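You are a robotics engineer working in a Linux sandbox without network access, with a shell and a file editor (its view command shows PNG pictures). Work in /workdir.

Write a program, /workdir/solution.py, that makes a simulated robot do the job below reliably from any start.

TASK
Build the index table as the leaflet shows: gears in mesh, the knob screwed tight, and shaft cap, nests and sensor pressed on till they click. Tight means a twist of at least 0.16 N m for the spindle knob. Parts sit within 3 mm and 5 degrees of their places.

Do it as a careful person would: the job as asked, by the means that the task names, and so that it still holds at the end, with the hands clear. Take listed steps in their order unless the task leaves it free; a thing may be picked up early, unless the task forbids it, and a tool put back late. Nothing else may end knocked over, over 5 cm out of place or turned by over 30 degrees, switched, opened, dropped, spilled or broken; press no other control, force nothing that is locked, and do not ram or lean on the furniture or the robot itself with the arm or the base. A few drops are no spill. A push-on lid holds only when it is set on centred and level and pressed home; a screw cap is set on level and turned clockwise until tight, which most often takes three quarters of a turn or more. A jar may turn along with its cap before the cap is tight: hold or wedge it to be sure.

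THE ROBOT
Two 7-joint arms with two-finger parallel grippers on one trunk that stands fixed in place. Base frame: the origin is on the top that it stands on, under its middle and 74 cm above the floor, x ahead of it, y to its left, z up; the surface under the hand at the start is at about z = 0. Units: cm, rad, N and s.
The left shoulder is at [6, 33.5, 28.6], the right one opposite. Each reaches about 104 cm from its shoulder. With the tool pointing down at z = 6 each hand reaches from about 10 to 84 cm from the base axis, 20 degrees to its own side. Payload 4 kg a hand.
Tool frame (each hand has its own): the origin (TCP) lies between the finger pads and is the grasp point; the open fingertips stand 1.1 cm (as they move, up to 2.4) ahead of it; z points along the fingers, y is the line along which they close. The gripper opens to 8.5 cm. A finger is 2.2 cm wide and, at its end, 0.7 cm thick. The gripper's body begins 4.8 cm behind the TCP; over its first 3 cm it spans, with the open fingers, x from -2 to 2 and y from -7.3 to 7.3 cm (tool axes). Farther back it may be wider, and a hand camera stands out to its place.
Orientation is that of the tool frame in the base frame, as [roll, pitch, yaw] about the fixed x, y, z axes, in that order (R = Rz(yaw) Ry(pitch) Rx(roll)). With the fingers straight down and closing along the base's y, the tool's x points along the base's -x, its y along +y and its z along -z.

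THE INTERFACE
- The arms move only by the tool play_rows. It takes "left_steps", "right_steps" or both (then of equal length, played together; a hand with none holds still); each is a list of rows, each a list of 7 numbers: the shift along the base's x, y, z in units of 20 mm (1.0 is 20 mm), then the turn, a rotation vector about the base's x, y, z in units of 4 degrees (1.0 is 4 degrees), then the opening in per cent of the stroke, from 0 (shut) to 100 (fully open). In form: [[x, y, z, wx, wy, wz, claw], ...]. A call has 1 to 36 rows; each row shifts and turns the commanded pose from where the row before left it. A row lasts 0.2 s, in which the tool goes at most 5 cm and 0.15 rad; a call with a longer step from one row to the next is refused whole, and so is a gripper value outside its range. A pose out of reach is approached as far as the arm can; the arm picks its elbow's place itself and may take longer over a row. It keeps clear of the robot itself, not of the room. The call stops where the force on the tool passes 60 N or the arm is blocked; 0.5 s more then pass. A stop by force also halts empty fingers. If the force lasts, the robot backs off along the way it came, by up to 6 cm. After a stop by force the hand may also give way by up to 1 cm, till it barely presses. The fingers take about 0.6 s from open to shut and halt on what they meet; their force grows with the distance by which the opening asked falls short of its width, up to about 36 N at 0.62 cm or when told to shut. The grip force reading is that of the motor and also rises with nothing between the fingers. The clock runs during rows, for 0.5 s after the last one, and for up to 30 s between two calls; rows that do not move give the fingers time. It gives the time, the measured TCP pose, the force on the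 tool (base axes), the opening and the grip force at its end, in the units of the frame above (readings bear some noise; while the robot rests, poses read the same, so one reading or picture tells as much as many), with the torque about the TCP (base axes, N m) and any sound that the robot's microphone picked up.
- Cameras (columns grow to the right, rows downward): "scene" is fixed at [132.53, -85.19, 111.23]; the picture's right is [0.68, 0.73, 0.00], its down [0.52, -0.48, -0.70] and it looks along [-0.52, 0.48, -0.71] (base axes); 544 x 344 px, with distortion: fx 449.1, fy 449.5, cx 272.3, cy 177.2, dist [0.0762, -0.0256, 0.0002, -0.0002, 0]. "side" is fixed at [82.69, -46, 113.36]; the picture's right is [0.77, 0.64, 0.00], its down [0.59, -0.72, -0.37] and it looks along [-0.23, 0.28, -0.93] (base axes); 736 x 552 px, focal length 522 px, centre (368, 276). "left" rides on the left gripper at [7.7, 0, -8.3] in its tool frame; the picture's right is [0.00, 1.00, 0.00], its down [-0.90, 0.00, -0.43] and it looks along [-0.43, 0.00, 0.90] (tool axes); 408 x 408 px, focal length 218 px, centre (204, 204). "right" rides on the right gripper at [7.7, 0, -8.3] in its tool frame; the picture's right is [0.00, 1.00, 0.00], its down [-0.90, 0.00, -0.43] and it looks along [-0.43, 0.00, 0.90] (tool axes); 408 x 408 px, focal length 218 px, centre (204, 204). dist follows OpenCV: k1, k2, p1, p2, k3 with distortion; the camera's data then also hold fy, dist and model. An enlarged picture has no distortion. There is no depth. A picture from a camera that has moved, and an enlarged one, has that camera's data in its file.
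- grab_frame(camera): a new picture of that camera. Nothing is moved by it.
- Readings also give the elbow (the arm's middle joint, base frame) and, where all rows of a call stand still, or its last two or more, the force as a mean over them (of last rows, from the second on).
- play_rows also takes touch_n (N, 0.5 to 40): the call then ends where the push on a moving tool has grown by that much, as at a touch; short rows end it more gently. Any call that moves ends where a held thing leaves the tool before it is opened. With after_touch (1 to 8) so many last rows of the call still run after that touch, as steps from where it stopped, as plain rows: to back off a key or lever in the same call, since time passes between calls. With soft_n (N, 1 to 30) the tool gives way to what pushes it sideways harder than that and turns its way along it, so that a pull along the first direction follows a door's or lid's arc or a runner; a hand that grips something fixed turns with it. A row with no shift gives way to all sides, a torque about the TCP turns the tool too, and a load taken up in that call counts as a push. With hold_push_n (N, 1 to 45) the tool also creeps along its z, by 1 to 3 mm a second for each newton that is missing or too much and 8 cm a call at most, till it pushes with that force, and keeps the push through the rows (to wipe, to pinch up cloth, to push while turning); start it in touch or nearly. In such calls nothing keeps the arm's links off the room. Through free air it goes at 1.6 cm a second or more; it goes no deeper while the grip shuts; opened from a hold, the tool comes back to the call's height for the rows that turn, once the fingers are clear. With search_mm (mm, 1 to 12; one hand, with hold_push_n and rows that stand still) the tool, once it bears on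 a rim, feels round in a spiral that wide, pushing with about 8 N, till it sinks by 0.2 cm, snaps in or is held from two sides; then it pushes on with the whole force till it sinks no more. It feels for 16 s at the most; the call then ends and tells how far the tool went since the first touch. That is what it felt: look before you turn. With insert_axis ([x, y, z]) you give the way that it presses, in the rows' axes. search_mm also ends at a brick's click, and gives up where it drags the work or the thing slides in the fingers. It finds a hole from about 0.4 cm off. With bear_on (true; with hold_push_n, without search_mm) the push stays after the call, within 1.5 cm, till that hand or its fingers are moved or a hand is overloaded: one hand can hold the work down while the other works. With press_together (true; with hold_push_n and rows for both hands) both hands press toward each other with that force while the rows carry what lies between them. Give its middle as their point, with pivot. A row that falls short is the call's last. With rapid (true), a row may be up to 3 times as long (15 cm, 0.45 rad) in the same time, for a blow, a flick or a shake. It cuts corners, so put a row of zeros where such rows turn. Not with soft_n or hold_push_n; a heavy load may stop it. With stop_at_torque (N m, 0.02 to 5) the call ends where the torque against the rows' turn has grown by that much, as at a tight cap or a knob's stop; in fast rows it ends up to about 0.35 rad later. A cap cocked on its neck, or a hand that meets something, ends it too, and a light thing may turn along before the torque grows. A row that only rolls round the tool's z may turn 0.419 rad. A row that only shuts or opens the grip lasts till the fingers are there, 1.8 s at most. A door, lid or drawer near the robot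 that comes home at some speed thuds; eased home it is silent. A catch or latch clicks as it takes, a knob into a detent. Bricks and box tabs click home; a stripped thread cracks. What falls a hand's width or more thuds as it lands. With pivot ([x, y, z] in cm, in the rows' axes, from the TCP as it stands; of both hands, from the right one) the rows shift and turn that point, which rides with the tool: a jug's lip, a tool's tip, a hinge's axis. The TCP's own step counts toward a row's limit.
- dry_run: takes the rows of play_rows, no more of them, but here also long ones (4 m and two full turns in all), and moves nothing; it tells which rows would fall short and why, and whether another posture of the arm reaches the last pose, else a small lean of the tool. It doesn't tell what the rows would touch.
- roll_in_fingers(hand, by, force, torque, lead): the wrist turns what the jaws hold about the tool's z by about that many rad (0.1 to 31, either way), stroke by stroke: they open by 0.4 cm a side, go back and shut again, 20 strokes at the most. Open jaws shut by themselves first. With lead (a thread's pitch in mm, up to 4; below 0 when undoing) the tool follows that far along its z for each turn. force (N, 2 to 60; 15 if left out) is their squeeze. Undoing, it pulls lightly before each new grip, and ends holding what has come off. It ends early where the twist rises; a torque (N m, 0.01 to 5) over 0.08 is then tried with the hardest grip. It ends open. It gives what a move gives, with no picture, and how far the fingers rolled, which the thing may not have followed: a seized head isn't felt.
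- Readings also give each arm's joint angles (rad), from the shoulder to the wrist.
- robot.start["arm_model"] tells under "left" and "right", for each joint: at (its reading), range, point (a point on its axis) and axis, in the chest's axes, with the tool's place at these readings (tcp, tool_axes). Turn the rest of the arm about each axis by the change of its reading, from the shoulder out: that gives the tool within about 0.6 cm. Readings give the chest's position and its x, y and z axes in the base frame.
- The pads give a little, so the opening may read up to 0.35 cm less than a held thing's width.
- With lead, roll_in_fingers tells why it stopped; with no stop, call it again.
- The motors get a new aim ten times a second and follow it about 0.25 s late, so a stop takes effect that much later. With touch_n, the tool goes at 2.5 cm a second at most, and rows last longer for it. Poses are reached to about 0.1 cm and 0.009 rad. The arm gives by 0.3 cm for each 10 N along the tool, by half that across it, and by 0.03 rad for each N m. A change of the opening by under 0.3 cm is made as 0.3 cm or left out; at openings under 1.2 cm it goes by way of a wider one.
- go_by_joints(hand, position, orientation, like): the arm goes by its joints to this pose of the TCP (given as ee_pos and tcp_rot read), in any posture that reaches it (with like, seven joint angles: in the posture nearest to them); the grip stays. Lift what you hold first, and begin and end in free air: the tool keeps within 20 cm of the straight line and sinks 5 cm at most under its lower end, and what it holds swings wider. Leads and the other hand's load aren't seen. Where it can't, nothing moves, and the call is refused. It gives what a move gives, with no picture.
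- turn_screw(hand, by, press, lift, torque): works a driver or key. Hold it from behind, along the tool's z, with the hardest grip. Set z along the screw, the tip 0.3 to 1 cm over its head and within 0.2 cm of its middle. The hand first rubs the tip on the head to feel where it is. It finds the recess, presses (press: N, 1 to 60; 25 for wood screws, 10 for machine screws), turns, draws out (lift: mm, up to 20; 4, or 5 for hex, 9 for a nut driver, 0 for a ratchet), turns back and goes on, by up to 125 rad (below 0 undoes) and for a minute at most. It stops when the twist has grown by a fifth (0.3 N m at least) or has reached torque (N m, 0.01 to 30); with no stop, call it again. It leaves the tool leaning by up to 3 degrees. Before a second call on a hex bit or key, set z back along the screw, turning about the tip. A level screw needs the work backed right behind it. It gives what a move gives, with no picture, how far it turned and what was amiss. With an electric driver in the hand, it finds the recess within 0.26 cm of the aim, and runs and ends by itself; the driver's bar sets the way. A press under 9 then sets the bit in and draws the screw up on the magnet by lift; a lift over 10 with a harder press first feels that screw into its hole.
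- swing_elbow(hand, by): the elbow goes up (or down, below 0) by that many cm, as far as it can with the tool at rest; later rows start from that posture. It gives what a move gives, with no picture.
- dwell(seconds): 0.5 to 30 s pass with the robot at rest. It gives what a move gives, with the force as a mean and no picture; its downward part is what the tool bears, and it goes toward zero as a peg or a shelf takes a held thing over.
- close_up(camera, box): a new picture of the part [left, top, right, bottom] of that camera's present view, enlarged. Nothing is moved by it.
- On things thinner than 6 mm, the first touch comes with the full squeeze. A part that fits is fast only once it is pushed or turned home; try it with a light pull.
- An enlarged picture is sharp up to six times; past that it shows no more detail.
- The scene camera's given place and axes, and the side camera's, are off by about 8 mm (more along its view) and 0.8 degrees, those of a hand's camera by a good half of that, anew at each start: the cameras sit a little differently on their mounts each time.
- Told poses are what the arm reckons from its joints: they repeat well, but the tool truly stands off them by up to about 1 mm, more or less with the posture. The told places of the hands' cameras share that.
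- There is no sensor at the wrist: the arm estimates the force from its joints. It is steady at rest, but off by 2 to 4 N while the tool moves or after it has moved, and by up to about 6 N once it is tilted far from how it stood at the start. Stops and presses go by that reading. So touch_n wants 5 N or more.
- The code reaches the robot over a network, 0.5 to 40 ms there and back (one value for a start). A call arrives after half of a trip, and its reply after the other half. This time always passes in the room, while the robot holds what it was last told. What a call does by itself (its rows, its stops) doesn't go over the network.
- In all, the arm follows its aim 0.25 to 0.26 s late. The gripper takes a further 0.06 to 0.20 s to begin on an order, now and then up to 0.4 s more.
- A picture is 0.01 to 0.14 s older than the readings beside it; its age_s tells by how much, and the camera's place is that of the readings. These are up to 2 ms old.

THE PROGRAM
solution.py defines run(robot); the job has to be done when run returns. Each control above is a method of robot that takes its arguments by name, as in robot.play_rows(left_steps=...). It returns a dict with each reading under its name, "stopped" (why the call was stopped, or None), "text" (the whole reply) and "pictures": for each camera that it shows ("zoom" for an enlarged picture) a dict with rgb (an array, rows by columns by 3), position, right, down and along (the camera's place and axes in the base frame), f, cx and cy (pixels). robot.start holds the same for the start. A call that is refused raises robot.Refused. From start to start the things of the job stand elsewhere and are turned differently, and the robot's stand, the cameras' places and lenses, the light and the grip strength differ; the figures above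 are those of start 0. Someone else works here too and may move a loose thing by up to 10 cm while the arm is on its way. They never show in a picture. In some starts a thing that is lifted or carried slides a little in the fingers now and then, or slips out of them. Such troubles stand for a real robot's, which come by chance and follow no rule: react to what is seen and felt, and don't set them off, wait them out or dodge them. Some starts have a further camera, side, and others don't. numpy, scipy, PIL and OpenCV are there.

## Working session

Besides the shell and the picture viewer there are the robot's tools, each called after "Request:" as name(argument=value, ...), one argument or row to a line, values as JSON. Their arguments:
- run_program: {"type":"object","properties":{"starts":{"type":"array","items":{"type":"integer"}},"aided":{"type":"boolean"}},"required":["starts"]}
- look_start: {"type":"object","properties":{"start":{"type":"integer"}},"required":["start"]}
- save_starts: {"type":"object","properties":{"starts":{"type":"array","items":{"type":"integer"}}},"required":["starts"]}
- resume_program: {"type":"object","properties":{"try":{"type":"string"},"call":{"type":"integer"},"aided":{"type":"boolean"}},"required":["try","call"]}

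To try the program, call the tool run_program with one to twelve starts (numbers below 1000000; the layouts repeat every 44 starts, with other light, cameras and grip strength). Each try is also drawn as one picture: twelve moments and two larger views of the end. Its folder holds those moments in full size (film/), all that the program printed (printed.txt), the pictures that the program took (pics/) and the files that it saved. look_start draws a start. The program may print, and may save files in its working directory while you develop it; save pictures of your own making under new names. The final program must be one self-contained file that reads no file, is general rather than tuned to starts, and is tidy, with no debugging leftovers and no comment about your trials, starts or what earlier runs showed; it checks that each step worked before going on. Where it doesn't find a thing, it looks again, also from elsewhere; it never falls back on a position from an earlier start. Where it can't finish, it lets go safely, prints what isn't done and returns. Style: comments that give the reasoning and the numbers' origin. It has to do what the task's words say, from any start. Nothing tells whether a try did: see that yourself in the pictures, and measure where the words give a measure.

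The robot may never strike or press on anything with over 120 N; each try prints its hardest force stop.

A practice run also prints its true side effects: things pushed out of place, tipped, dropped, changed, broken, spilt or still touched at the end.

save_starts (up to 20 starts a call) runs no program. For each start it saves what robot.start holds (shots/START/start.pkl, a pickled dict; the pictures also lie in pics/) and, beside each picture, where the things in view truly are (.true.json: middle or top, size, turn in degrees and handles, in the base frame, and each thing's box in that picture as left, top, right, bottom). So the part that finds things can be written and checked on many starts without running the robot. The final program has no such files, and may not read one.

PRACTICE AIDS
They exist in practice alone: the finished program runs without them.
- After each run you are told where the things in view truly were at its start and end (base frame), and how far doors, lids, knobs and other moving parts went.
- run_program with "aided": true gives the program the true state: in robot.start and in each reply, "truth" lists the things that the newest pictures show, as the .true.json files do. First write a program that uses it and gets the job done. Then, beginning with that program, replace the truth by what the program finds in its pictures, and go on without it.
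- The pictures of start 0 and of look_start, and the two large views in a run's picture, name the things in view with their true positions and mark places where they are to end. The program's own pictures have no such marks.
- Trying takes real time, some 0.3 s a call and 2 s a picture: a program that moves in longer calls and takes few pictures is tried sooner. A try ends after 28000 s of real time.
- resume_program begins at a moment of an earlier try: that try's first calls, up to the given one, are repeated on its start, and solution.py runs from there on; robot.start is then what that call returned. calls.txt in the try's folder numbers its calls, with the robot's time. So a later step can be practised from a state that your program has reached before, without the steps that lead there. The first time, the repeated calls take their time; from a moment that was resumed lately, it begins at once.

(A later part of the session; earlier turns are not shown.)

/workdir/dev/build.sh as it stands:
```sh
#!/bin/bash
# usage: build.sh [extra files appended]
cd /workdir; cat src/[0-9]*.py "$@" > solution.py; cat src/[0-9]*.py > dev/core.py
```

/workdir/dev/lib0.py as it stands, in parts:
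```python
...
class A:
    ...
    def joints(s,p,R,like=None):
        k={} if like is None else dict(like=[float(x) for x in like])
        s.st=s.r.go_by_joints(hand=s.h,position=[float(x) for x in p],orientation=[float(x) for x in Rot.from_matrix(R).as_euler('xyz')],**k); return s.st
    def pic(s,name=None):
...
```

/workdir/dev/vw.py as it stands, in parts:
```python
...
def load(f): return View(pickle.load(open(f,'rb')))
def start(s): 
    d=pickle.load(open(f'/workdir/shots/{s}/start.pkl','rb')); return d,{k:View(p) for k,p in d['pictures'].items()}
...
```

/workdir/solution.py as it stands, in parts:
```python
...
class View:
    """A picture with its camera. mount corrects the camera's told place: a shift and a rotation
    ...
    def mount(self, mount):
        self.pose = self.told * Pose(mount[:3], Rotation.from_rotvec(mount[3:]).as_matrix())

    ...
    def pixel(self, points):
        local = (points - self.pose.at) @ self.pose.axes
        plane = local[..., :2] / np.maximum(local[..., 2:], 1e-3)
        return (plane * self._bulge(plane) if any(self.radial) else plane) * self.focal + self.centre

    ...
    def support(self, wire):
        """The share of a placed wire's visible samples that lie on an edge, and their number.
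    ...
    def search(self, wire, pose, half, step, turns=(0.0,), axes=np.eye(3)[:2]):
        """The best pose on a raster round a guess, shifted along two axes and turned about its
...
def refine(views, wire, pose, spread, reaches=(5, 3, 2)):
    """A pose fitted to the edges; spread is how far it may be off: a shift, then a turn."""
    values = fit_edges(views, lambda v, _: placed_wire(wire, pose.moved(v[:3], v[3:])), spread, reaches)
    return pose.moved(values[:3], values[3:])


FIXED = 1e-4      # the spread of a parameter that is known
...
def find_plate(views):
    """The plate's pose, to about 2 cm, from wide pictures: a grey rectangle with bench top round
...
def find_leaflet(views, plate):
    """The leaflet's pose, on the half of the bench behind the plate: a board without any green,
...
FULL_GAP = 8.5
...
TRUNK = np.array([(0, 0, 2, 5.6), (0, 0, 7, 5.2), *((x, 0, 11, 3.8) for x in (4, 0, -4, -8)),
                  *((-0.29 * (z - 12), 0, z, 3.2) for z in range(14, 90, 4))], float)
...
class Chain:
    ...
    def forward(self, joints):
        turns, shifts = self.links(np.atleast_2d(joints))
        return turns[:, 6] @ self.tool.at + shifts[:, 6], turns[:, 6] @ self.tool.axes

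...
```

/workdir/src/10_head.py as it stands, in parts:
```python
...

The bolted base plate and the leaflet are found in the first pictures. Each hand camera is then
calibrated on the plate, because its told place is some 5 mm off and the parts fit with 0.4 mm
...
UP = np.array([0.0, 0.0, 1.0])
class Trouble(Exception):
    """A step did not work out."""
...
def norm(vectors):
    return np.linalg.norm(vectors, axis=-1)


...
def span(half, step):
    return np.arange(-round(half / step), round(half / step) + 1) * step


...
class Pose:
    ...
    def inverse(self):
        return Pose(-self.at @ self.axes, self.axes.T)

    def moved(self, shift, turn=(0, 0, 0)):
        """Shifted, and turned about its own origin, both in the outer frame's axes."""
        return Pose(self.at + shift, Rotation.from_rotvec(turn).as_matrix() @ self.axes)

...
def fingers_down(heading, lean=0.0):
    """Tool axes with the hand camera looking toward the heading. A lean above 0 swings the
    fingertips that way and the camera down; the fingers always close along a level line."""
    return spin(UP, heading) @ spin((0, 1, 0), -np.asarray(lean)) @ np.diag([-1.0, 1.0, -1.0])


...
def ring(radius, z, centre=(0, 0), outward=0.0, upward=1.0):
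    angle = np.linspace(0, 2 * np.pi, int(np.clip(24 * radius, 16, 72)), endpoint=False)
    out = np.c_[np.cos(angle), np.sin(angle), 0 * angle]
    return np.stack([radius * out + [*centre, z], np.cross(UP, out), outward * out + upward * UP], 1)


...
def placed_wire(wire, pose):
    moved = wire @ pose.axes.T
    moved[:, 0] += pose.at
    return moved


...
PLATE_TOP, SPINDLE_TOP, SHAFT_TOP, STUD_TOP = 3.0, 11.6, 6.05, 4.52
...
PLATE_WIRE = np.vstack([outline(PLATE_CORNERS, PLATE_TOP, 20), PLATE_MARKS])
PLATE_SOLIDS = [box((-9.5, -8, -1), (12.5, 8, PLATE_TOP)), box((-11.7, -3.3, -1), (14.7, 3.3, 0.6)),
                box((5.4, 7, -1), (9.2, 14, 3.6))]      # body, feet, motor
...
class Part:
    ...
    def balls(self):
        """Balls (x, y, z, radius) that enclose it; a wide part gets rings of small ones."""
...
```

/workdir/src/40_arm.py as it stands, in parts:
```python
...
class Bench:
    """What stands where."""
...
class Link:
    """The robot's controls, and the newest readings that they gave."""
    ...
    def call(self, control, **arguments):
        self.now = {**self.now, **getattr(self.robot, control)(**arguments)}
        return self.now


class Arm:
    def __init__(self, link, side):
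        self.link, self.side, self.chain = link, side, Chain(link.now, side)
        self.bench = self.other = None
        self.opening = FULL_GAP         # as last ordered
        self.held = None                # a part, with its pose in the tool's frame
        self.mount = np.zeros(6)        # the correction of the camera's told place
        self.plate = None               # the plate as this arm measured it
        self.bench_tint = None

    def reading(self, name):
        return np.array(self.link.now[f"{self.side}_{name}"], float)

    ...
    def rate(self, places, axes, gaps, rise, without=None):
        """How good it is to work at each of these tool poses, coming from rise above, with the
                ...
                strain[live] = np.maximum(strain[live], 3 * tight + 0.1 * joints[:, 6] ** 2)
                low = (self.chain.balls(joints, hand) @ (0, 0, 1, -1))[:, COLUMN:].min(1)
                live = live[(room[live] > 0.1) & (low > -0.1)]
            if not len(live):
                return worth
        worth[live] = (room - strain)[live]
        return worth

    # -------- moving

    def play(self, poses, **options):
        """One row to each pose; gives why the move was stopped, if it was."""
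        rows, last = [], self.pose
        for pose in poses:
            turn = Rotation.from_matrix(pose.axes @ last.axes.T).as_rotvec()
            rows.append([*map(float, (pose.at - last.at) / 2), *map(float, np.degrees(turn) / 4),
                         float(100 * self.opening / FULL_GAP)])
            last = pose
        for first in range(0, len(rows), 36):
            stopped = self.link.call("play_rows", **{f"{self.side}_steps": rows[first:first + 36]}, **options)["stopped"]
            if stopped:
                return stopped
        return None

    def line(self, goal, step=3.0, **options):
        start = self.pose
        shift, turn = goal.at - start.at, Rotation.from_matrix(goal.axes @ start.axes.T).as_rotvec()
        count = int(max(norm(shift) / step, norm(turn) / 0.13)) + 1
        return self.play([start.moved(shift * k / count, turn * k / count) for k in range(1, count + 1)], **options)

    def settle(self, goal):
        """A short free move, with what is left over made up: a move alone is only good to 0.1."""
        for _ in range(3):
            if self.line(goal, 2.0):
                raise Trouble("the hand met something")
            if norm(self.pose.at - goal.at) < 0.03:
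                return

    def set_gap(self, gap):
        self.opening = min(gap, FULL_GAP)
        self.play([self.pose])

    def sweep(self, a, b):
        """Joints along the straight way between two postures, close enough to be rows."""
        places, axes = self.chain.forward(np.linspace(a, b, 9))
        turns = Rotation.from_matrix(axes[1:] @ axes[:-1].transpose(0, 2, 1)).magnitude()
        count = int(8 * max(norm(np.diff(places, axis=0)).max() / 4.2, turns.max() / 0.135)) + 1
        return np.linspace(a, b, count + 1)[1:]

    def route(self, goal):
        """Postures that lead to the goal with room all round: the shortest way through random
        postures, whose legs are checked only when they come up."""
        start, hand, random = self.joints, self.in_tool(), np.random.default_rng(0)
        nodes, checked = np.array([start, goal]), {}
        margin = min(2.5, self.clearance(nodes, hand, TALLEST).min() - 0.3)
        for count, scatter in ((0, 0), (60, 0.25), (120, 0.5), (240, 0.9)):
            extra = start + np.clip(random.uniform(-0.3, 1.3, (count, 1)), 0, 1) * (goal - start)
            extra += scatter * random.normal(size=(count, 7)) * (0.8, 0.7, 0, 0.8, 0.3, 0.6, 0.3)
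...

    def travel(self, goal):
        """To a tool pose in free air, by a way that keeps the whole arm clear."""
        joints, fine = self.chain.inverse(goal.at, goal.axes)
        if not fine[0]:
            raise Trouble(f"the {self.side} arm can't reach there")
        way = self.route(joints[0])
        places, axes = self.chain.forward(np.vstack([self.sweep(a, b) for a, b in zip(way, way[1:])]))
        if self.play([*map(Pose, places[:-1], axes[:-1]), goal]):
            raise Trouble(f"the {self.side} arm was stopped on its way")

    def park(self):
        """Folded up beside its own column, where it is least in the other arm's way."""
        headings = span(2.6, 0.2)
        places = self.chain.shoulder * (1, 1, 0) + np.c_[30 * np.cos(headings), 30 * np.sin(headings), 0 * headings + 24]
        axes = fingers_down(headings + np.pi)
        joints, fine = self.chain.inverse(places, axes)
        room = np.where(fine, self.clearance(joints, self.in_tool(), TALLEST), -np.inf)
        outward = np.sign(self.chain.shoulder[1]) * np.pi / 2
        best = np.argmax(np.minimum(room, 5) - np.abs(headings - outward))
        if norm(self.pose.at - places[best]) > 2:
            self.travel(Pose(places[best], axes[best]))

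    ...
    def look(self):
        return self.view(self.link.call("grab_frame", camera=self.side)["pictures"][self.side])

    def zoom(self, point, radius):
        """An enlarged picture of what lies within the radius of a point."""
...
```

Request:
run_program(
  starts=[0,1,2],
)

```text
start 0: the program ran to its end; ended at 69 s after 19 calls; force stops 0; side effects: none; picture: runs/007_start0/film.png
truly, at the start (base frame, cm): bearing middle [46.6, 6.5, 0.5], turned 147.0 degrees; large gear middle [99.9, -21.5, 2.6], turned 61.0 degrees; small gear middle [77.9, -16.0, 0.7], turned 22.0 degrees; index disc middle [29.4, 1.5, 1.2], turned 2.0 degrees; collar middle [65.2, -20.8, 0.5], turned -174.0 degrees; shaft cap middle [81.8, -10.0, 0.7], turned 135.0 degrees; spindle knob middle [67.9, 2.1, 1.0], turned 101.0 degrees; position sensor middle [89.1, 3.6, 2.3], turned -167.0 degrees; workpiece nest middle [29.1, -13.1, 0.9], turned 166.0 degrees; workpiece nest middle [48.4, -22.4, 0.9], turned -161.0 degrees; workpiece nest middle [17.8, -9.5, 0.9], turned 101.0 degrees; workpiece nest middle [17.2, 7.6, 0.9], turned -125.0 degrees; leaflet middle [50.7, 24.4, 13.3], turned -5.0 degrees
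truly, at the end (base frame, cm): bearing middle [46.6, 6.5, 0.5], turned 147.0 degrees; large gear middle [99.9, -21.5, 2.6], turned 61.0 degrees; small gear middle [77.9, -16.0, 0.7], turned 22.0 degrees; index disc middle [29.4, 1.5, 1.2], turned 2.0 degrees; collar middle [65.2, -20.8, 0.5], turned -174.0 degrees; shaft cap middle [81.8, -10.0, 0.7], turned 135.0 degrees; spindle knob middle [67.9, 2.1, 1.0], turned 101.0 degrees; position sensor middle [89.1, 3.6, 2.3], turned -167.0 degrees; workpiece nest middle [29.1, -13.1, 0.9], turned 166.0 degrees; workpiece nest middle [48.4, -22.4, 0.9], turned -161.0 degrees; workpiece nest middle [17.8, -9.5, 0.9], turned 101.0 degrees; workpiece nest middle [17.2, 7.6, 0.9], turned -125.0 degrees; leaflet middle [50.7, 24.4, 13.3], turned -5.0 degrees
 2.59]
    err [ 0.03  0.04 -0.06] [-5.74  0.32  4.17]
go [ 31.31 -25.2   17.75] lean 0.0 right t 39.0 real 44.8 q [ 0.06  0.1  -0.26  2.24  0.04  0.8   1.42] dq [-0.24  0.01 -0.26 -0.01  0.03  0.   -0.04] F [-0.1 -0.5 -0.7]
    err [-0.01  0.09 -0.  ] [ 1.05 -5.49 -4.56]
go [ 16.56 -13.21  15.13] lean 0.0 right t 41.9 real 47.4 q [ 0.66  0.08 -0.44  2.4   0.05  0.67 -0.74] dq [-0.42  0.02 -0.44 -0.01  0.05  0.   -0.06] F [1.1 0.3 0.3]
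    err [-0.02 -0.05  0.01] [ 7.08 -2.48 -0.13]
go [ 58.85 -14.01  17.78] lean -0.8 right t 46.0 real 51.8 q [-0.56  0.73 -0.88  1.96 -0.5   0.13  1.39] dq [-0.59  0.2  -0.88 -0.02  0.98 -0.47 -0.8 ] F [ 2.2  2.9 -1.4]
    err [ 0.09 -0.03 -0.02] [-2.54  3.28  0.6 ]
go [ 30.22 -33.33  18.7 ] lean 0.5 right t 50.2 real 55.5 q [-0.26  0.33  0.11  2.04 -0.29  1.23 -0.36] dq [ 0.08 -0.    0.11  0.   -0.02  0.01  0.04] F [ 1.4 -0.5 -0.3]
    err [-0.01  0.05  0.04] [-1.41 -3.   -6.03]
go [ 55.47 -24.67  11.06] lean 0.5 right t 53.0 real 58.6 q [ 0.01  0.57  0.14  1.97 -1.04  0.59 -1.23] dq [ 0.1  -0.    0.14  0.   -0.09  0.06  0.07] F [ 0.6  0.3 -0.8]
    err [-0.05  0.04 -0.07] [5.36 2.07 7.15]
go [77.79  0.6  13.54] lean -0.8 right t 58.9 real 63.8 q [ 0.01  1.22 -0.56  0.74 -0.27  0.94  1.34] dq [-0.16  0.06 -0.56 -0.01  0.59 -0.12 -0.22] F [ 0.9  1.9 -1.5]
    err [ 0.07 -0.06  0.08] [1.22 0.87 0.98]
go [35.1  -2.42 12.91] lean 0.0 right t 63.7 real 68.5 q [ 1.16  0.51  0.49  1.87 -0.32  0.83 -1.56] dq [ 0.35  0.03  0.49  0.01 -0.32  0.04  0.31] F [ 0.3  0.9 -0.5]
    err [-0.07  0.03 -0.01] [3.4  0.07 0.18]
park right t 69.2 real 73.3 q [-0.64  0.07  1.05  2.05 -0.08  1.06  0.12] dq [ 0.97  0.01  1.05  0.02 -0.07  0.01  0.11] F [ 1.3  0.2 -0.2]
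time: 69.2
left_ee_pos: [33.66, 21.35, 24.0]
left_tcp_rot: [3.138, -0.002, -0.402]
left_wrist_force: [0.2, -2.1, 1.3]
left_ft_torque: [0.21, -0.03, 0.05]
left_finger_gap: 8.51
left_grip_force: 0.1
left_joint angles: [0.122, 0.075, -0.286, 2.019, 0.019, 1.049, -0.016]
left_elbow: [9.0, 33.2, 70.59]
right_ee_pos: [5.13, -62.98, 24.01]
right_tcp_rot: [-3.138, 0.0, -1.6]
right_wrist_force: [1.3, 0.2, -0.2]
right_ft_torque: [-0.02, 0.31, -0.08]
right_finger_gap: 8.51
right_grip_force: 0.1
right_joint angles: [-0.635, 0.075, 1.049, 2.051, -0.077, 1.056, 0.122]
right_elbow: [8.41, -35.91, 70.49]
right joints allow a turn about the tool's z of: [4.538, -2.967]
chest position: [-0.0, -0.0, 28.59]
chest axes: [[1.0, -0.0001, 0.0], [0.0001, 1.0, 0.0], [0.0, 0.0, 1.0]]
real end 1798071038.163761

start 1: the program ran to its end; ended at 71 s after 19 calls; force stops 0; side effects: none; picture: runs/007_start1/film.png
truly, at the start (base frame, cm): bearing middle [14.1, 20.9, 0.5], turned 117.0 degrees; large gear middle [45.4, -15.5, 2.6], turned -131.0 degrees; small gear middle [34.0, 4.1, 0.7], turned -132.0 degrees; index disc middle [39.0, 46.3, 1.2], turned -98.0 degrees; collar middle [46.3, -2.2, 0.5], turned 142.0 degrees; shaft cap middle [24.3, -20.3, 0.7], turned 30.0 degrees; spindle knob middle [9.5, 14.4, 1.0], turned -27.0 degrees; position sensor middle [27.3, -26.7, 2.3], turned 132.0 degrees; workpiece nest middle [17.8, 36.5, 0.9], turned 179.0 degrees; workpiece nest middle [10.6, 55.4, 0.9], turned -9.0 degrees; workpiece nest middle [43.6, 67.8, 0.9], turned 59.0 degrees; workpiece nest middle [19.3, 61.2, 0.9], turned 72.0 degrees; leaflet middle [61.6, 21.1, 13.3], turned -90.0 degrees
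truly, at the end (base frame, cm): bearing middle [14.1, 20.9, 0.5], turned 117.0 degrees; large gear middle [45.4, -15.5, 2.6], turned -131.0 degrees; small gear middle [34.0, 4.1, 0.7], turned -132.0 degrees; index disc middle [39.0, 46.3, 1.2], turned -98.0 degrees; collar middle [46.3, -2.2, 0.5], turned 142.0 degrees; shaft cap middle [24.3, -20.3, 0.7], turned 30.0 degrees; spindle knob middle [9.5, 14.4, 1.0], turned -27.0 degrees; position sensor middle [27.3, -26.7, 2.3], turned 132.0 degrees; workpiece nest middle [17.8, 36.5, 0.9], turned 179.0 degrees; workpiece nest middle [10.6, 55.4, 0.9], turned -9.0 degrees; workpiece nest middle [43.6, 67.8, 0.9], turned 59.0 degrees; workpiece nest middle [19.3, 61.2, 0.9], turned 72.0 degrees
-0.01] [-6.31  1.56 -0.11]
    err [ 0.01 -0.01 -0.07] [ 0.5  -4.35  0.16]
go [33.42  0.5  12.72] lean 0.5 right t 39.0 real 44.8 q [ 0.95  0.53  0.56  2.07 -1.09  0.9  -0.87] dq [ 0.41  0.04  0.56  0.01 -0.23  0.23  0.22] F [-1.   2.3  1.9]
    err [0.   0.01 0.07] [ 1.96 -2.67 -6.98]
go [35.6  -2.79 13.54] lean -0.8 right t 44.5 real 50.4 q [-0.27  0.66 -0.83  2.43  0.66 -0.31  0.34] dq [-0.6   0.17 -0.83 -0.02 -0.54  0.4   0.6 ] F [0.6 0.1 2. ]
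    err [-0.   -0.04 -0.03] [-2.57 -6.99 -7.76]
go [27.42 -3.28 14.88] lean 0.0 right t 49.1 real 55.1 q [ 1.24  0.35  0.38  2.02 -0.18  0.78 -1.59] dq [ 0.29  0.01  0.38  0.01 -0.19  0.01  0.2 ] F [0.8 1.9 0.4]
    err [0.05 0.03 0.02] [ 5.63 -9.19  0.83]
go [29.41 -6.68 12.16] lean 0.0 right t 54.5 real 59.6 q [ 0.51  0.42 -0.43  2.08  0.28  0.68  1.24] dq [-0.33  0.04 -0.43 -0.01  0.27  0.02 -0.28] F [-0.4  1.9  0.1]
    err [-0.07  0.02 -0.04] [ 4.72 -7.45 -1.36]
go [14.43 -3.38 15.04] lean 0.5 right t 56.1 real 61.7 q [ 1.36  0.52 -0.34  1.92  0.48  1.21  0.34] dq [-0.24  0.03 -0.34 -0.01  0.13  0.06 -0.16] F [ 0.7  2.9 -2.9]
    err [ 0.01 -0.01  0.01] [-0.2   1.71 -2.51]
go [41.73 10.1  17.97] lean 0.0 right t 62.2 real 66.9 q [ 1.14  0.73  0.49  1.28 -0.34  1.22 -1.95] dq [ 0.26  0.03  0.49  0.01 -0.34  0.04  0.24] F [-1.4  1.5 -1.5]
    err [ 0.07  0.05 -0.05] [-1.78 -1.08 -0.73]
go [33.33 16.45 13.66] lean 0.5 right t 64.1 real 69.1 q [ 0.99  0.59  0.18  1.79 -0.91  0.6  -1.58] dq [ 0.12  0.    0.18  0.   -0.15  0.07  0.11] F [ 0.2 -1.3  2.2]
    err [-0.07 -0.02 -0.01] [ 2.47 -3.76  2.5 ]
park right t 71.1 real 75.1 q [-0.74  0.07  0.93  2.05 -0.07  1.05  0.1 ] dq [ 0.87  0.    0.93  0.02 -0.06  0.    0.1 ] F [-0.7  0.4  1.4]
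time: 71.1
left_ee_pos: [5.17, 62.95, 24.0]
left_tcp_rot: [-3.142, 0.004, 1.599]
left_wrist_force: [1.2, 0.1, 1.6]
left_ft_torque: [0.06, 0.12, 0.04]
left_finger_gap: 8.53
left_grip_force: 0.1
left_joint angles: [-2.22, 0.106, -0.668, 2.007, 0.077, 1.058, -0.084]
left_elbow: [3.01, 35.79, 70.51]
right_ee_pos: [5.13, -63.02, 24.02]
right_tcp_rot: [-3.138, 0.0, -1.602]
right_wrist_force: [-0.7, 0.4, 1.4]
right_ft_torque: [-0.24, -0.25, -0.05]
right_finger_gap: 8.53
right_grip_force: 0.1
right_joint angles: [-0.738, 0.066, 0.934, 2.049, -0.066, 1.054, 0.103]
right_elbow: [7.91, -35.81, 70.49]
right joints allow a turn about the tool's z of: [4.538, -2.967]
chest position: [0.01, -0.01, 28.59]
chest axes: [[1.0, 0.0, 0.0], [0.0, 1.0, 0.0], [0.0, 0.0, 1.0]]
real end 1798071040.5750818

start 2: the program crashed; ended at 18 s after 3 calls; force stops 0; side effects: none; picture: runs/007_start2/film.png
truly, at the start (base frame, cm): bearing middle [16.8, 26.9, 0.5], turned 152.0 degrees; large gear middle [19.4, 4.4, 2.6], turned -157.0 degrees; small gear middle [46.4, 11.8, 0.7], turned -150.0 degrees; index disc middle [58.6, 31.7, 1.2], turned 44.0 degrees; collar middle [0.4, 19.6, 0.5], turned -88.0 degrees; shaft cap middle [13.6, 13.0, 0.7], turned 109.0 degrees; spindle knob middle [8.8, 22.5, 1.0], turned 102.0 degrees; position sensor middle [11.2, -1.8, 2.3], turned -132.0 degrees; workpiece nest middle [49.6, 43.1, 0.9], turned -141.0 degrees; workpiece nest middle [32.9, 37.0, 0.9], turned -36.0 degrees; workpiece nest middle [72.3, 55.9, 0.9], turned -138.0 degrees; workpiece nest middle [58.5, 55.4, 0.9], turned 85.0 degrees; leaflet middle [54.6, -2.9, 13.3], turned -141.0 degrees
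truly, at the end (base frame, cm): bearing middle [16.8, 26.9, 0.5], turned 152.0 degrees; large gear middle [19.4, 4.4, 2.6], turned -157.0 degrees; small gear middle [46.4, 11.8, 0.7], turned -150.0 degrees; index disc middle [58.6, 31.7, 1.2], turned 44.0 degrees; collar middle [0.4, 19.6, 0.5], turned -88.0 degrees; shaft cap middle [13.6, 13.0, 0.7], turned 109.0 degrees; spindle knob middle [8.8, 22.5, 1.0], turned 102.0 degrees; position sensor middle [11.2, -1.8, 2.3], turned -132.0 degrees; workpiece nest middle [49.6, 43.1, 0.9], turned -141.0 degrees; workpiece nest middle [32.9, 37.0, 0.9], turned -36.0 degrees; workpiece nest middle [72.3, 55.9, 0.9], turned -138.0 degrees; workpiece nest middle [58.5, 55.4, 0.9], turned 85.0 degrees
real start 1798070964.1446252
start left t 0.0 real 6.3 q [-0.33  0.47  0.47  1.34 -0.21  1.39 -2.35] dq [ 0.29  0.02  0.47  0.01 -0.21  0.02  0.18] F [0. 0. 0.]
park left t 8.4 real 12.5 q [-1.15  0.06  0.49  2.04 -0.03  1.05  0.06] dq [ 0.46 -0.01  0.49  0.01 -0.03 -0.    0.04] F [-0.3 -0.5  1.1]
start right t 8.4 real 12.5 q [ 0.8   0.35 -0.01  1.2   0.01  1.59  2.33] dq [-0.01 -0.   -0.01  0.    0.01 -0.   -0.  ] F [-0.1  0.9 -0.5]
park right t 18.4 real 22.6 q [-0.79  0.08  1.11  2.05 -0.08  1.06  0.13] dq [ 1.02  0.02  1.11  0.03 -0.08  0.    0.13] F [ 0.8 -0.8 -0.7]
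Traceback (most recent call last):
  File "solution.py", line 879, in run
    t=time.time(); a.travel(g); rep(a,'go %s lean %.1f'%(p,lean))
                   ~~~~~~~~^^^
  File "solution.py", line 816, in travel
    way = self.route(joints[0])
  File "solution.py", line 809, in route
    raise Trouble(f"the {self.side} arm finds no free way")
<run_path>.Trouble: the right arm finds no free way
```

```bash
cd /workdir; head -24 runs/007_start0/printed.txt; head -24 runs/007_start1/printed.txt; cat runs/006_start4/calls.txt | head -12
```

```text
real start 1798070964.905008
start left t 0.0 real 8.0 q [-0.08  0.24 -0.62  1.42  0.14  1.52  2.61] dq [-0.47  0.05 -0.62 -0.02  0.14  0.01 -0.14] F [0. 0. 0.]
park left t 10.5 real 15.9 q [ 0.12  0.07 -0.28  2.02  0.02  1.05 -0.02] dq [-0.27  0.01 -0.28 -0.01  0.02  0.   -0.03] F [ 0.4 -2.   1.2]
start right t 10.5 real 15.9 q [ 0.19  0.11 -0.45  1.51  0.04  1.54  2.5 ] dq [-0.4   0.02 -0.45 -0.01  0.05  0.   -0.05] F [-0.3 -0.1 -0.1]
park right t 18.3 real 23.0 q [-0.89  0.06  0.77  2.05 -0.05  1.05  0.08] dq [ 0.72 -0.    0.77  0.02 -0.05  0.    0.07] F [0.7 0.  0.4]
go [59.06  5.77 12.3 ] lean 0.0 right t 25.6 real 30.3 q [ 0.67  1.    0.11  0.83 -0.09  1.31 -0.91] dq [ 0.04 -0.    0.11  0.   -0.09  0.    0.04] F [0.3 1.2 0.6]
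    err [ 0.07 -0.07 -0.11] [-6.57 -2.02  3.06]
    err [-0.    0.03  0.12] [3.73 6.13 3.07]
    err [ 0.03 -0.01 -0.04] [-4.04 -0.76  5.07]
go [15.48 -3.09 15.84] lean 0.0 right t 31.7 real 36.7 q [ 0.79  0.29 -0.58  2.13  0.22  0.78  0.56] dq [-0.48  0.05 -0.58 -0.02  0.22  0.02 -0.24] F [ 0.6  0.  -0.9]
    err [-0.1   0.01 -0.  ] [ 1.47  1.48 -4.31]
    err [ 0.02 -0.06 -0.01] [0.99 2.36 0.69]
    err [ 0.04  0.   -0.01] [0.98 2.36 2.69]
go [ 40.29 -16.59  12.21] lean 0.5 right t 35.3 real 40.8 q [ 0.67  0.45 -0.22  2.18  0.98  0.74  0.83] dq [-0.17  0.01 -0.22 -0.01  0.09  0.08 -0.09] F [-1.6  1.5 -1.1]
    err [-0.05  0.01  0.04] [ 2.01 -2.63 -5.42]
    err [ 0.   -0.02  0.03] [ 0.3  -5.08  2.59]
    err [ 0.03  0.04 -0.06] [-5.74  0.32  4.17]
go [ 31.31 -25.2   17.75] lean 0.0 right t 39.0 real 44.8 q [ 0.06  0.1  -0.26  2.24  0.04  0.8   1.42] dq [-0.24  0.01 -0.26 -0.01  0.03  0.   -0.04] F [-0.1 -0.5 -0.7]
    err [-0.01  0.09 -0.  ] [ 1.05 -5.49 -4.56]
go [ 16.56 -13.21  15.13] lean 0.0 right t 41.9 real 47.4 q [ 0.66  0.08 -0.44  2.4   0.05  0.67 -0.74] dq [-0.42  0.02 -0.44 -0.01  0.05  0.   -0.06] F [1.1 0.3 0.3]
    err [-0.02 -0.05  0.01] [ 7.08 -2.48 -0.13]
go [ 58.85 -14.01  17.78] lean -0.8 right t 46.0 real 51.8 q [-0.56  0.73 -0.88  1.96 -0.5   0.13  1.39] dq [-0.59  0.2  -0.88 -0.02  0.98 -0.47 -0.8 ] F [ 2.2  2.9 -1.4]
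    err [ 0.09 -0.03 -0.02] [-2.54  3.28  0.6 ]
go [ 30.22 -33.33  18.7 ] lean 0.5 right t 50.2 real 55.5 q [-0.26  0.33  0.11  2.04 -0.29  1.23 -0.36] dq [ 0.08 -0.    0.11  0.   -0.02  0.01  0.04] F [ 1.4 -0.5 -0.3]
real start 1798070965.444183
start left t 0.0 real 8.5 q [-0.31  0.13  0.4   1.43 -0.05  1.59 -2.44] dq [ 0.33 -0.    0.4   0.01 -0.05  0.    0.06] F [0. 0. 0.]
park left t 9.2 real 15.4 q [-2.23  0.1  -0.68  2.01  0.07  1.05 -0.07] dq [-0.62  0.04 -0.68 -0.02  0.07  0.   -0.09] F [ 0.8 -0.2  1.7]
start right t 9.2 real 15.4 q [ 0.87  0.47 -0.01  1.38  0.01  1.3   2.26] dq [-0.01  0.   -0.01  0.    0.   -0.   -0.  ] F [0.2 0.1 0. ]
park right t 17.0 real 23.1 q [-0.3   0.22  1.55  2.06 -0.26  1.1   0.37] dq [ 1.31  0.16  1.55  0.03 -0.25  0.05  0.36] F [3.1 1.6 0.8]
go [40.77 15.94 12.3 ] lean 0.0 right t 24.7 real 30.4 q [ 1.36  0.99  0.94  1.17 -0.76  1.34 -0.82] dq [ 0.41  0.14  0.94  0.03 -0.77  0.18  0.46] F [1.6 2.2 0.2]
    err [-0.09  0.02  0.01] [-12.57   2.13  -1.94]
    err [ 0.05 -0.07  0.03] [ 0.89  3.92 -0.93]
    err [-0.02  0.02 -0.03] [ 5.3  -1.77  3.07]
go [32.95  5.89 16.52] lean 0.0 right t 27.9 real 34.1 q [ 1.61  0.73  1.09  1.66 -0.69  1.19 -0.87] dq [ 0.64  0.2   1.09  0.03 -0.69  0.21  0.61] F [-0.9  2.3  1.1]
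    err [-0.01 -0.1   0.01] [-0.98 -2.9   0.96]
    err [ 0.03  0.04 -0.01] [1.97 4.63 0.96]
    err [0.03 0.02 0.02] [-2.87 -1.81  0.96]
go [20.99 16.15 17.78] lean -0.8 right t 33.3 real 39.1 q [ 1.66  0.41  0.18  2.26 -0.99 -0.4   0.5 ] dq [ 0.14 -0.    0.18  0.01  0.08  0.06 -0.09] F [-0.3  1.8  2.5]
    err [-0.02 -0.01  0.05] [5.15 1.88 1.19]
    err [-0.03  0.04 -0.01] [-6.31  1.56 -0.11]
    err [ 0.01 -0.01 -0.07] [ 0.5  -4.35  0.16]
go [33.42  0.5  12.72] lean 0.5 right t 39.0 real 44.8 q [ 0.95  0.53  0.56  2.07 -1.09  0.9  -0.87] dq [ 0.41  0.04  0.56  0.01 -0.23  0.23  0.22] F [-1.   2.3  1.9]
    err [0.   0.01 0.07] [ 1.96 -2.67 -6.98]
go [35.6  -2.79 13.54] lean -0.8 right t 44.5 real 50.4 q [-0.27  0.66 -0.83  2.43  0.66 -0.31  0.34] dq [-0.6   0.17 -0.83 -0.02 -0.54  0.4   0.6 ] F [0.6 0.1 2. ]
    err [-0.   -0.04 -0.03] [-2.57 -6.99 -7.76]
go [27.42 -3.28 14.88] lean 0.0 right t 49.1 real 55.1 q [ 1.24  0.35  0.38  2.02 -0.18  0.78 -1.59] dq [ 0.29  0.01  0.38  0.01 -0.19  0.01  0.2 ] F [0.8 1.9 0.4]
    err [0.05 0.03 0.02] [ 5.63 -9.19  0.83]
go [29.41 -6.68 12.16] lean 0.0 right t 54.5 real 59.6 q [ 0.51  0.42 -0.43  2.08  0.28  0.68  1.24] dq [-0.33  0.04 -0.43 -0.01  0.27  0.02 -0.28] F [-0.4  1.9  0.1]
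1 7.8 s go_by_joints
2 20.7 s go_by_joints
3 20.7 s close_up
4 20.7 s close_up
5 25.6 s go_by_joints
6 25.7 s close_up
7 25.7 s close_up
8 31.3 s go_by_joints
9 31.3 s close_up
10 31.3 s close_up
11 34.7 s go_by_joints
12 34.7 s close_up
```

```bash
cd /workdir; df -h . | tail -1; ls runs/007_start0 runs/005_start0/pics | head -30; python3 - <<'E'
s=open('src/40_arm.py').read()
a=s.index("    # -------- moving"); b=s.index("    def sweep")
s=s[:a]+'''    # -------- moving

    def play(self, poses, **options):
        """One row to each pose; gives why the move was stopped, if it was. Rows count from the
        ordered pose, so that is kept track of; where the tool gave way or stopped, it is read."""
        rows, last = [], self.aim
        for pose in poses:
            turn = Rotation.from_matrix(pose.axes @ last.axes.T).as_rotvec()
            rows.append([*map(float, (pose.at - last.at) / 2), *map(float, np.degrees(turn) / 4),
                         float(100 * self.opening / FULL_GAP)])
            last = pose
        stopped = self.link.call("play_rows", **{f"{self.side}_steps": rows}, **options)["stopped"]
        self.aim = self.pose if stopped or "hold_push_n" in options else last
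        return stopped

    def line(self, goal, step=3.0, **options):
        shift, turn = goal.at - self.aim.at, Rotation.from_matrix(goal.axes @ self.aim.axes.T).as_rotvec()
        count = min(int(max(norm(shift) / step, norm(turn) / 0.13)) + 1, 36)
        return self.play([self.aim.moved(shift * k / count, turn * k / count) for k in range(1, count + 1)], **options)

    def set_gap(self, gap):
        self.opening = min(gap, FULL_GAP)
        self.play([self.aim])

'''+s[b:]
s=s.replace("""        self.opening = FULL_GAP         # as last ordered
""","""        self.aim, self.opening = self.pose, FULL_GAP        # as last ordered
""")
a=s.index("    def sweep"); b=s.index("    def route")
s=s[:a]+'''    def sweep(self, a, b):
        """Postures along the straight way between two, so close that no ball can skip a thing."""
        return np.linspace(a, b, int(np.abs(b - a) @ (25, 25, 15, 20, 10, 10, 4)) + 2)

'''+s[b:]
a=s.index("    def travel"); b=s.index("    def park")
s=s[:a]+'''    def swing(self, joints, splits=2):
        """Straight to a posture. The robot refuses a wide arc, but takes it in halves."""
        place, axes = (values[0] for values in self.chain.forward(joints))
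        try:
            stopped = self.link.call("go_by_joints", hand=self.side, position=place.tolist(), like=joints.tolist(),
                                     orientation=Rotation.from_matrix(axes).as_euler("xyz").tolist())["stopped"]
        except self.link.robot.Refused as refusal:
            if not splits:
                raise Trouble(f"the {self.side} arm can't go there: {refusal}")
            self.swing((self.joints + joints) / 2, splits - 1)
            return self.swing(joints, splits - 1)
        self.aim = self.pose
        if stopped:
            raise Trouble(f"the {self.side} arm was stopped on its way: {stopped}")

    def travel(self, goal):
        """To a tool pose in free air. It goes by joints, since rows let the elbow wander."""
        joints, fine = self.chain.inverse(goal.at, goal.axes)
        if not fine[0]:
            raise Trouble(f"the {self.side} arm can't reach there")
        for posture in self.route(joints[0])[1:]:
            self.swing(posture)

'''+s[b:]
open('src/40_arm.py','w').write(s)
E
cat > src/50_look.py <<'E'
# ---------------------------------------------------------------- measuring and searching

SURE = 0.6      # the share of a wire on edges from which a fit is believed


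def calibrate(arm):
    """Measures the plate and the camera's mount together, from three sides and one step back.
    Turning the hand about its own axis moves the mount's error round the plate, which stays."""
    plate = arm.bench.plate
    toward = (arm.chain.shoulder - plate.at) * (1, 1, 0)
    toward /= norm(toward)
    headings = np.arctan2(toward[1], toward[0]) + span(2.2, 0.1)
    stands = []
    for back in (0, 4, 8, 12, 16):
        place = plate.at + back * toward + 18 * UP
        free = headings[arm.rate(place, fingers_down(headings), [FULL_GAP], 0) > -1]
        if len(free) and np.ptp(free) > 2:
            stands = [Pose(place, fingers_down(heading)) for heading in free[[0, len(free) // 2, -1]]]
            break
    if not stands:
        raise Trouble(f"the {arm.side} hand can't get over the plate")
    stands.sort(key=lambda pose: arm.chain.inverse(pose.at, pose.axes)[0][0, 6] * -arm.joints[6])
    stands.append(stands[-1].moved(10 * toward + 4 * UP))
    sightings = []

    def misfit(values):
        errors = []
        for view, points, pixels in sightings:
            view.mount(values[:6])
            errors.append((view.pixel(arm.bench.plate.moved(values[6:9], values[9:])(points)) - pixels).ravel())
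        # A camera sits within about 0.4 and 0.008 of its told place, the bench within 0.1 of level 0.
        return np.r_[np.concatenate(errors), 2 * values / (0.4, 0.4, 0.4, 0.008, 0.008, 0.008, 3, 3, 0.05, 0.002, 0.002, 0.1)]

    def sight(view, wire, pose):
        placed = placed_wire(wire, pose)
        if view.support(placed)[0] > SURE:
            shown = view.shown(placed)
            sightings.append((view, wire[shown, 0], view.pixel(placed[shown, 0])))
            return True
        return False

    good = 0
    for stand in stands:
        arm.travel(stand)
        view = arm.zoom(plate((1.5, 0, PLATE_TOP)), 15)
        pose = view.search(PLATE_WIRE, plate, 3.0, 0.25, span(0.08, 0.01))
        pose = refine([view], PLATE_WIRE, pose, (0.5, 0.5, 0.5, 0.02, 0.02, 0.03), (8, 5, 3, 2))
        if not sight(view, PLATE_WIRE, pose):
            continue
        view = arm.zoom(pose(SPINDLE_TOP * UP), 2.5)
        pose = view.search(SPINDLE_WIRE, pose, 0.3, 0.02)
        good += sight(view, SPINDLE_WIRE, refine([view], SPINDLE_WIRE, pose, (0.1, 0.1, *[FIXED] * 4)))
        fit = least_squares(misfit, np.zeros(12), x_scale="jac")
        arm.mount, plate = fit.x[:6], arm.bench.plate.moved(fit.x[6:9], fit.x[9:])
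    if good < 3:
        raise Trouble(f"the {arm.side} camera doesn't make out the plate")
    arm.plate = plate
    return fit


E
python3 - <<'E'
s=open('/workdir/src/10_head.py').read()
s=s.replace("PLATE_SOLIDS = [","SPINDLE_WIRE = np.vstack([ring(0.3, SPINDLE_TOP), ring(0.6, 10.3, outward=1)])\nPLATE_SOLIDS = [")
open('/workdir/src/10_head.py','w').write(s)
E
cat > dev/wrap.py <<'E'


# ======== dev wrapper
import time, pickle, os, resource, sys
np.set_printoptions(precision=2, suppress=True, linewidth=200)
_n = [0]
_REPLAY = os.environ.get('REPLAY')
class Rec:
    def __init__(s, robot):
        s.r = robot; s.start = robot.start; s.Refused = robot.Refused
        s.f = None if _REPLAY else open('log.pkl', 'wb'); s.dump('start', {}, robot.start)
    def dump(s, name, k, r):
        if not s.f: return
        if isinstance(r, dict):
            r = dict(r); r['pictures'] = {c: {**p, 'rgb': cv2.imencode('.png', np.asarray(p['rgb']))[1]} for c, p in (r.get('pictures') or {}).items()}
        pickle.dump((name, k, r), s.f); s.f.flush()
    def __getattr__(s, name):
        def f(**k):
            try: r = getattr(s.r, name)(**k)
            except s.Refused as e:
                s.dump(name, k, str(e)); print('   REFUSED', name, e); raise
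            _n[0] += 1; s.dump(name, k, r)
            extra = [l for l in r['text'].split('\n') if not l.startswith(('time', 'left_', 'right_', 'chest', 'left joints', 'right joints', 'truth'))] if name not in ('close_up', 'grab_frame') else []
            if extra: print('   #%d t=%.1f %s' % (_n[0], r['time'], name), {a: b for a, b in k.items() if 'steps' not in a and a not in ('like', 'position', 'orientation')}, ' | '.join(extra)[:400])
            return r
        return f
_support = View.support
_k = [0]
def _draw(self, wire):
    out = _support(self, wire)
    if os.environ.get('DRAW'):
        im = cv2.resize((255 * (self.rgb[:, :, ::-1] / 255.) ** .7).astype(np.uint8), None, fx=1.0, fy=1.0)
        for u in self.pixel(wire[self.shown(wire), 0]):
            cv2.circle(im, (int(u[0] * 16), int(u[1] * 16)), 12, (255, 0, 255), -1, cv2.LINE_AA, 4)
        cv2.putText(im, '%.2f' % out[0], (3, 400), 0, 0.5, (0, 255, 255), 1)
        _k[0] += 1; cv2.imwrite('%s/f%03d_%03d.png' % (os.environ['DRAW'], _n[0], _k[0]), im)
    return out
View.support = _draw
_run = run
def run(robot):
    t = time.time()
    try: _run(Rec(robot))
    finally: print('real %.0f cpu %.0f rss %d' % (time.time() - t, time.process_time(), resource.getrusage(0).ru_maxrss / 1024))
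E
cat > dev/replay.py <<'E'
"""replay.py RUNDIR : runs the current solution.py against a recorded try (pictures drawn to dev/draw)."""
import sys,os,pickle,cv2,runpy,shutil,numpy as np
def records(d):
    out=[]
    with open(d+'/log.pkl','rb') as f:
        while True:
            try: out.append(pickle.load(f))
            except EOFError: return out
def decode(r):
    r=dict(r); r['pictures']={c:{**p,'rgb':cv2.imdecode(p['rgb'],1)} for c,p in r['pictures'].items()}; return r
class End(BaseException): pass
class Robot:
    class Refused(Exception): pass
    def __init__(s,d): s.log=records(d); s.start=decode(s.log[0][2]); s.i=0
    def __getattr__(s,name):
        def f(**k):
            s.i+=1
            if s.i>=len(s.log): raise End('end of log')
            n,a,r=s.log[s.i]
            if n!=name: raise End(f'diverged at {s.i}: {name} instead of {n}')
            if isinstance(r,str): raise s.Refused(r)
            return decode(r)
        return f
if __name__=='__main__':
    os.environ['REPLAY']='1'
    if 'NODRAW' not in os.environ:
        os.environ['DRAW']='/workdir/dev/draw'; shutil.rmtree('/workdir/dev/draw',True); os.makedirs('/workdir/dev/draw')
    try: runpy.run_path(sys.argv[2] if len(sys.argv)>2 else '/workdir/solution.py')['run'](Robot(sys.argv[1]))
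    except End as e: print(e)
E
cat > dev/x2.py <<'E'
def run(robot):
    link=Link(robot); L,R=Arm(link,'left'),Arm(link,'right'); L.other,R.other=R,L
    B=np.vstack([TRUNK,L.balls(),R.balls()])
    V={c:View(p,balls=B+[0,0,0,1.0 if c in('scene','side') else .4]) for c,p in robot.start['pictures'].items()}
    P,sc=find_plate(V.values()); Lf,sl=find_leaflet(list(V.values()),P)
    L.bench=R.bench=Bench(P,Lf)
    def err(a,g,t): print(t,link.now['time'],(100*(a.pose.at-g.at)).round(),(Rotation.from_matrix(a.pose.axes@g.axes.T).as_rotvec()*1000).round(),a.reading('wrist_force'))
    for a in (L,R):
        try:
            a.other.park()
            fit=calibrate(a)
            print(a.side,'t',link.now['time'],'mount',a.mount[:3],a.mount[3:]*1000,'plate',a.plate.at.round(3),np.degrees(a.plate.yaw).round(2),'tilt',a.plate.axes[:2,2]*1000,'rms',np.sqrt(np.mean(fit.fun**2)))
            a.look()
        except Trouble as e: print('TROUBLE',e)
    a=R; g=a.aim
    for k in range(2): a.play([g]); err(a,g,'still')
    for d in [(0,0,-1),(0,0,-1),(0,0,-.2),(.03,0,0),(.03,0,0),(.03,0,0),(0,.05,0),(0,0,2),(1,0,0),(0,0,-1),(0,0,0),(0,0,1),(0,0,-1)]:
        g=g.moved(d); a.line(g); err(a,g,d)
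E
dev/build.sh dev/x2.py dev/wrap.py; python3 -c "import ast;ast.parse(open('solution.py').read())"
```

```text
/dev/vda        252G  1.7G   80G   3% /
runs/005_start0/pics:
000_left.json
000_left.png
000_right.json
000_right.png
000_scene.json
000_scene.png
000_side.json
000_side.png
002_right.json
002_right.png
003_zoom.json
003_zoom.png
004_zoom.json
004_zoom.png
006_right.json
006_right.png
007_zoom.json
007_zoom.png
008_zoom.json
008_zoom.png
011_right.json
011_right.png
012_zoom.json
012_zoom.png
013_zoom.json
013_zoom.png
015_right.json
015_right.png
016_zoom.json
```

```bash
cd /workdir; ls src dev runs; tail -30 solution.py | head -12; wc -l solution.py
```

```text
dev:
a.png
b.png
build.sh
c1.py
c2.py
core.py
e.py
g1.py
g2.py
g3.py
g4.py
geo.py
kin0.py
lib0.py
plates.pkl
replay.py
sheet.png
sheet.py
t1.py
tile.py
truth.py
vw.py
wrap.py
x005.pkl
x006.pkl
x1.py
x2.py

runs:
004_start0
005_start0
006_start4
007_start0
007_start1
007_start2

src:
10_head.py
20_vision.py
30_body.py
40_arm.py
50_look.py
        if isinstance(r, dict):
            r = dict(r); r['pictures'] = {c: {**p, 'rgb': cv2.imencode('.png', np.asarray(p['rgb']))[1]} for c, p in (r.get('pictures') or {}).items()}
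        pickle.dump((name, k, r), s.f); s.f.flush()
    def __getattr__(s, name):
        def f(**k):
            try: r = getattr(s.r, name)(**k)
            except s.Refused as e:
                s.dump(name, k, str(e)); print('   REFUSED', name, e); raise
            _n[0] += 1; s.dump(name, k, r)
            extra = [l for l in r['text'].split('\n') if not l.startswith(('time', 'left_', 'right_', 'chest', 'left joints', 'right joints', 'truth'))] if name not in ('close_up', 'grab_frame') else []
            if extra: print('   #%d t=%.1f %s' % (_n[0], r['time'], name), {a: b for a, b in k.items() if 'steps' not in a and a not in ('like', 'position', 'orientation')}, ' | '.join(extra)[:400])
            return r
978 solution.py
```

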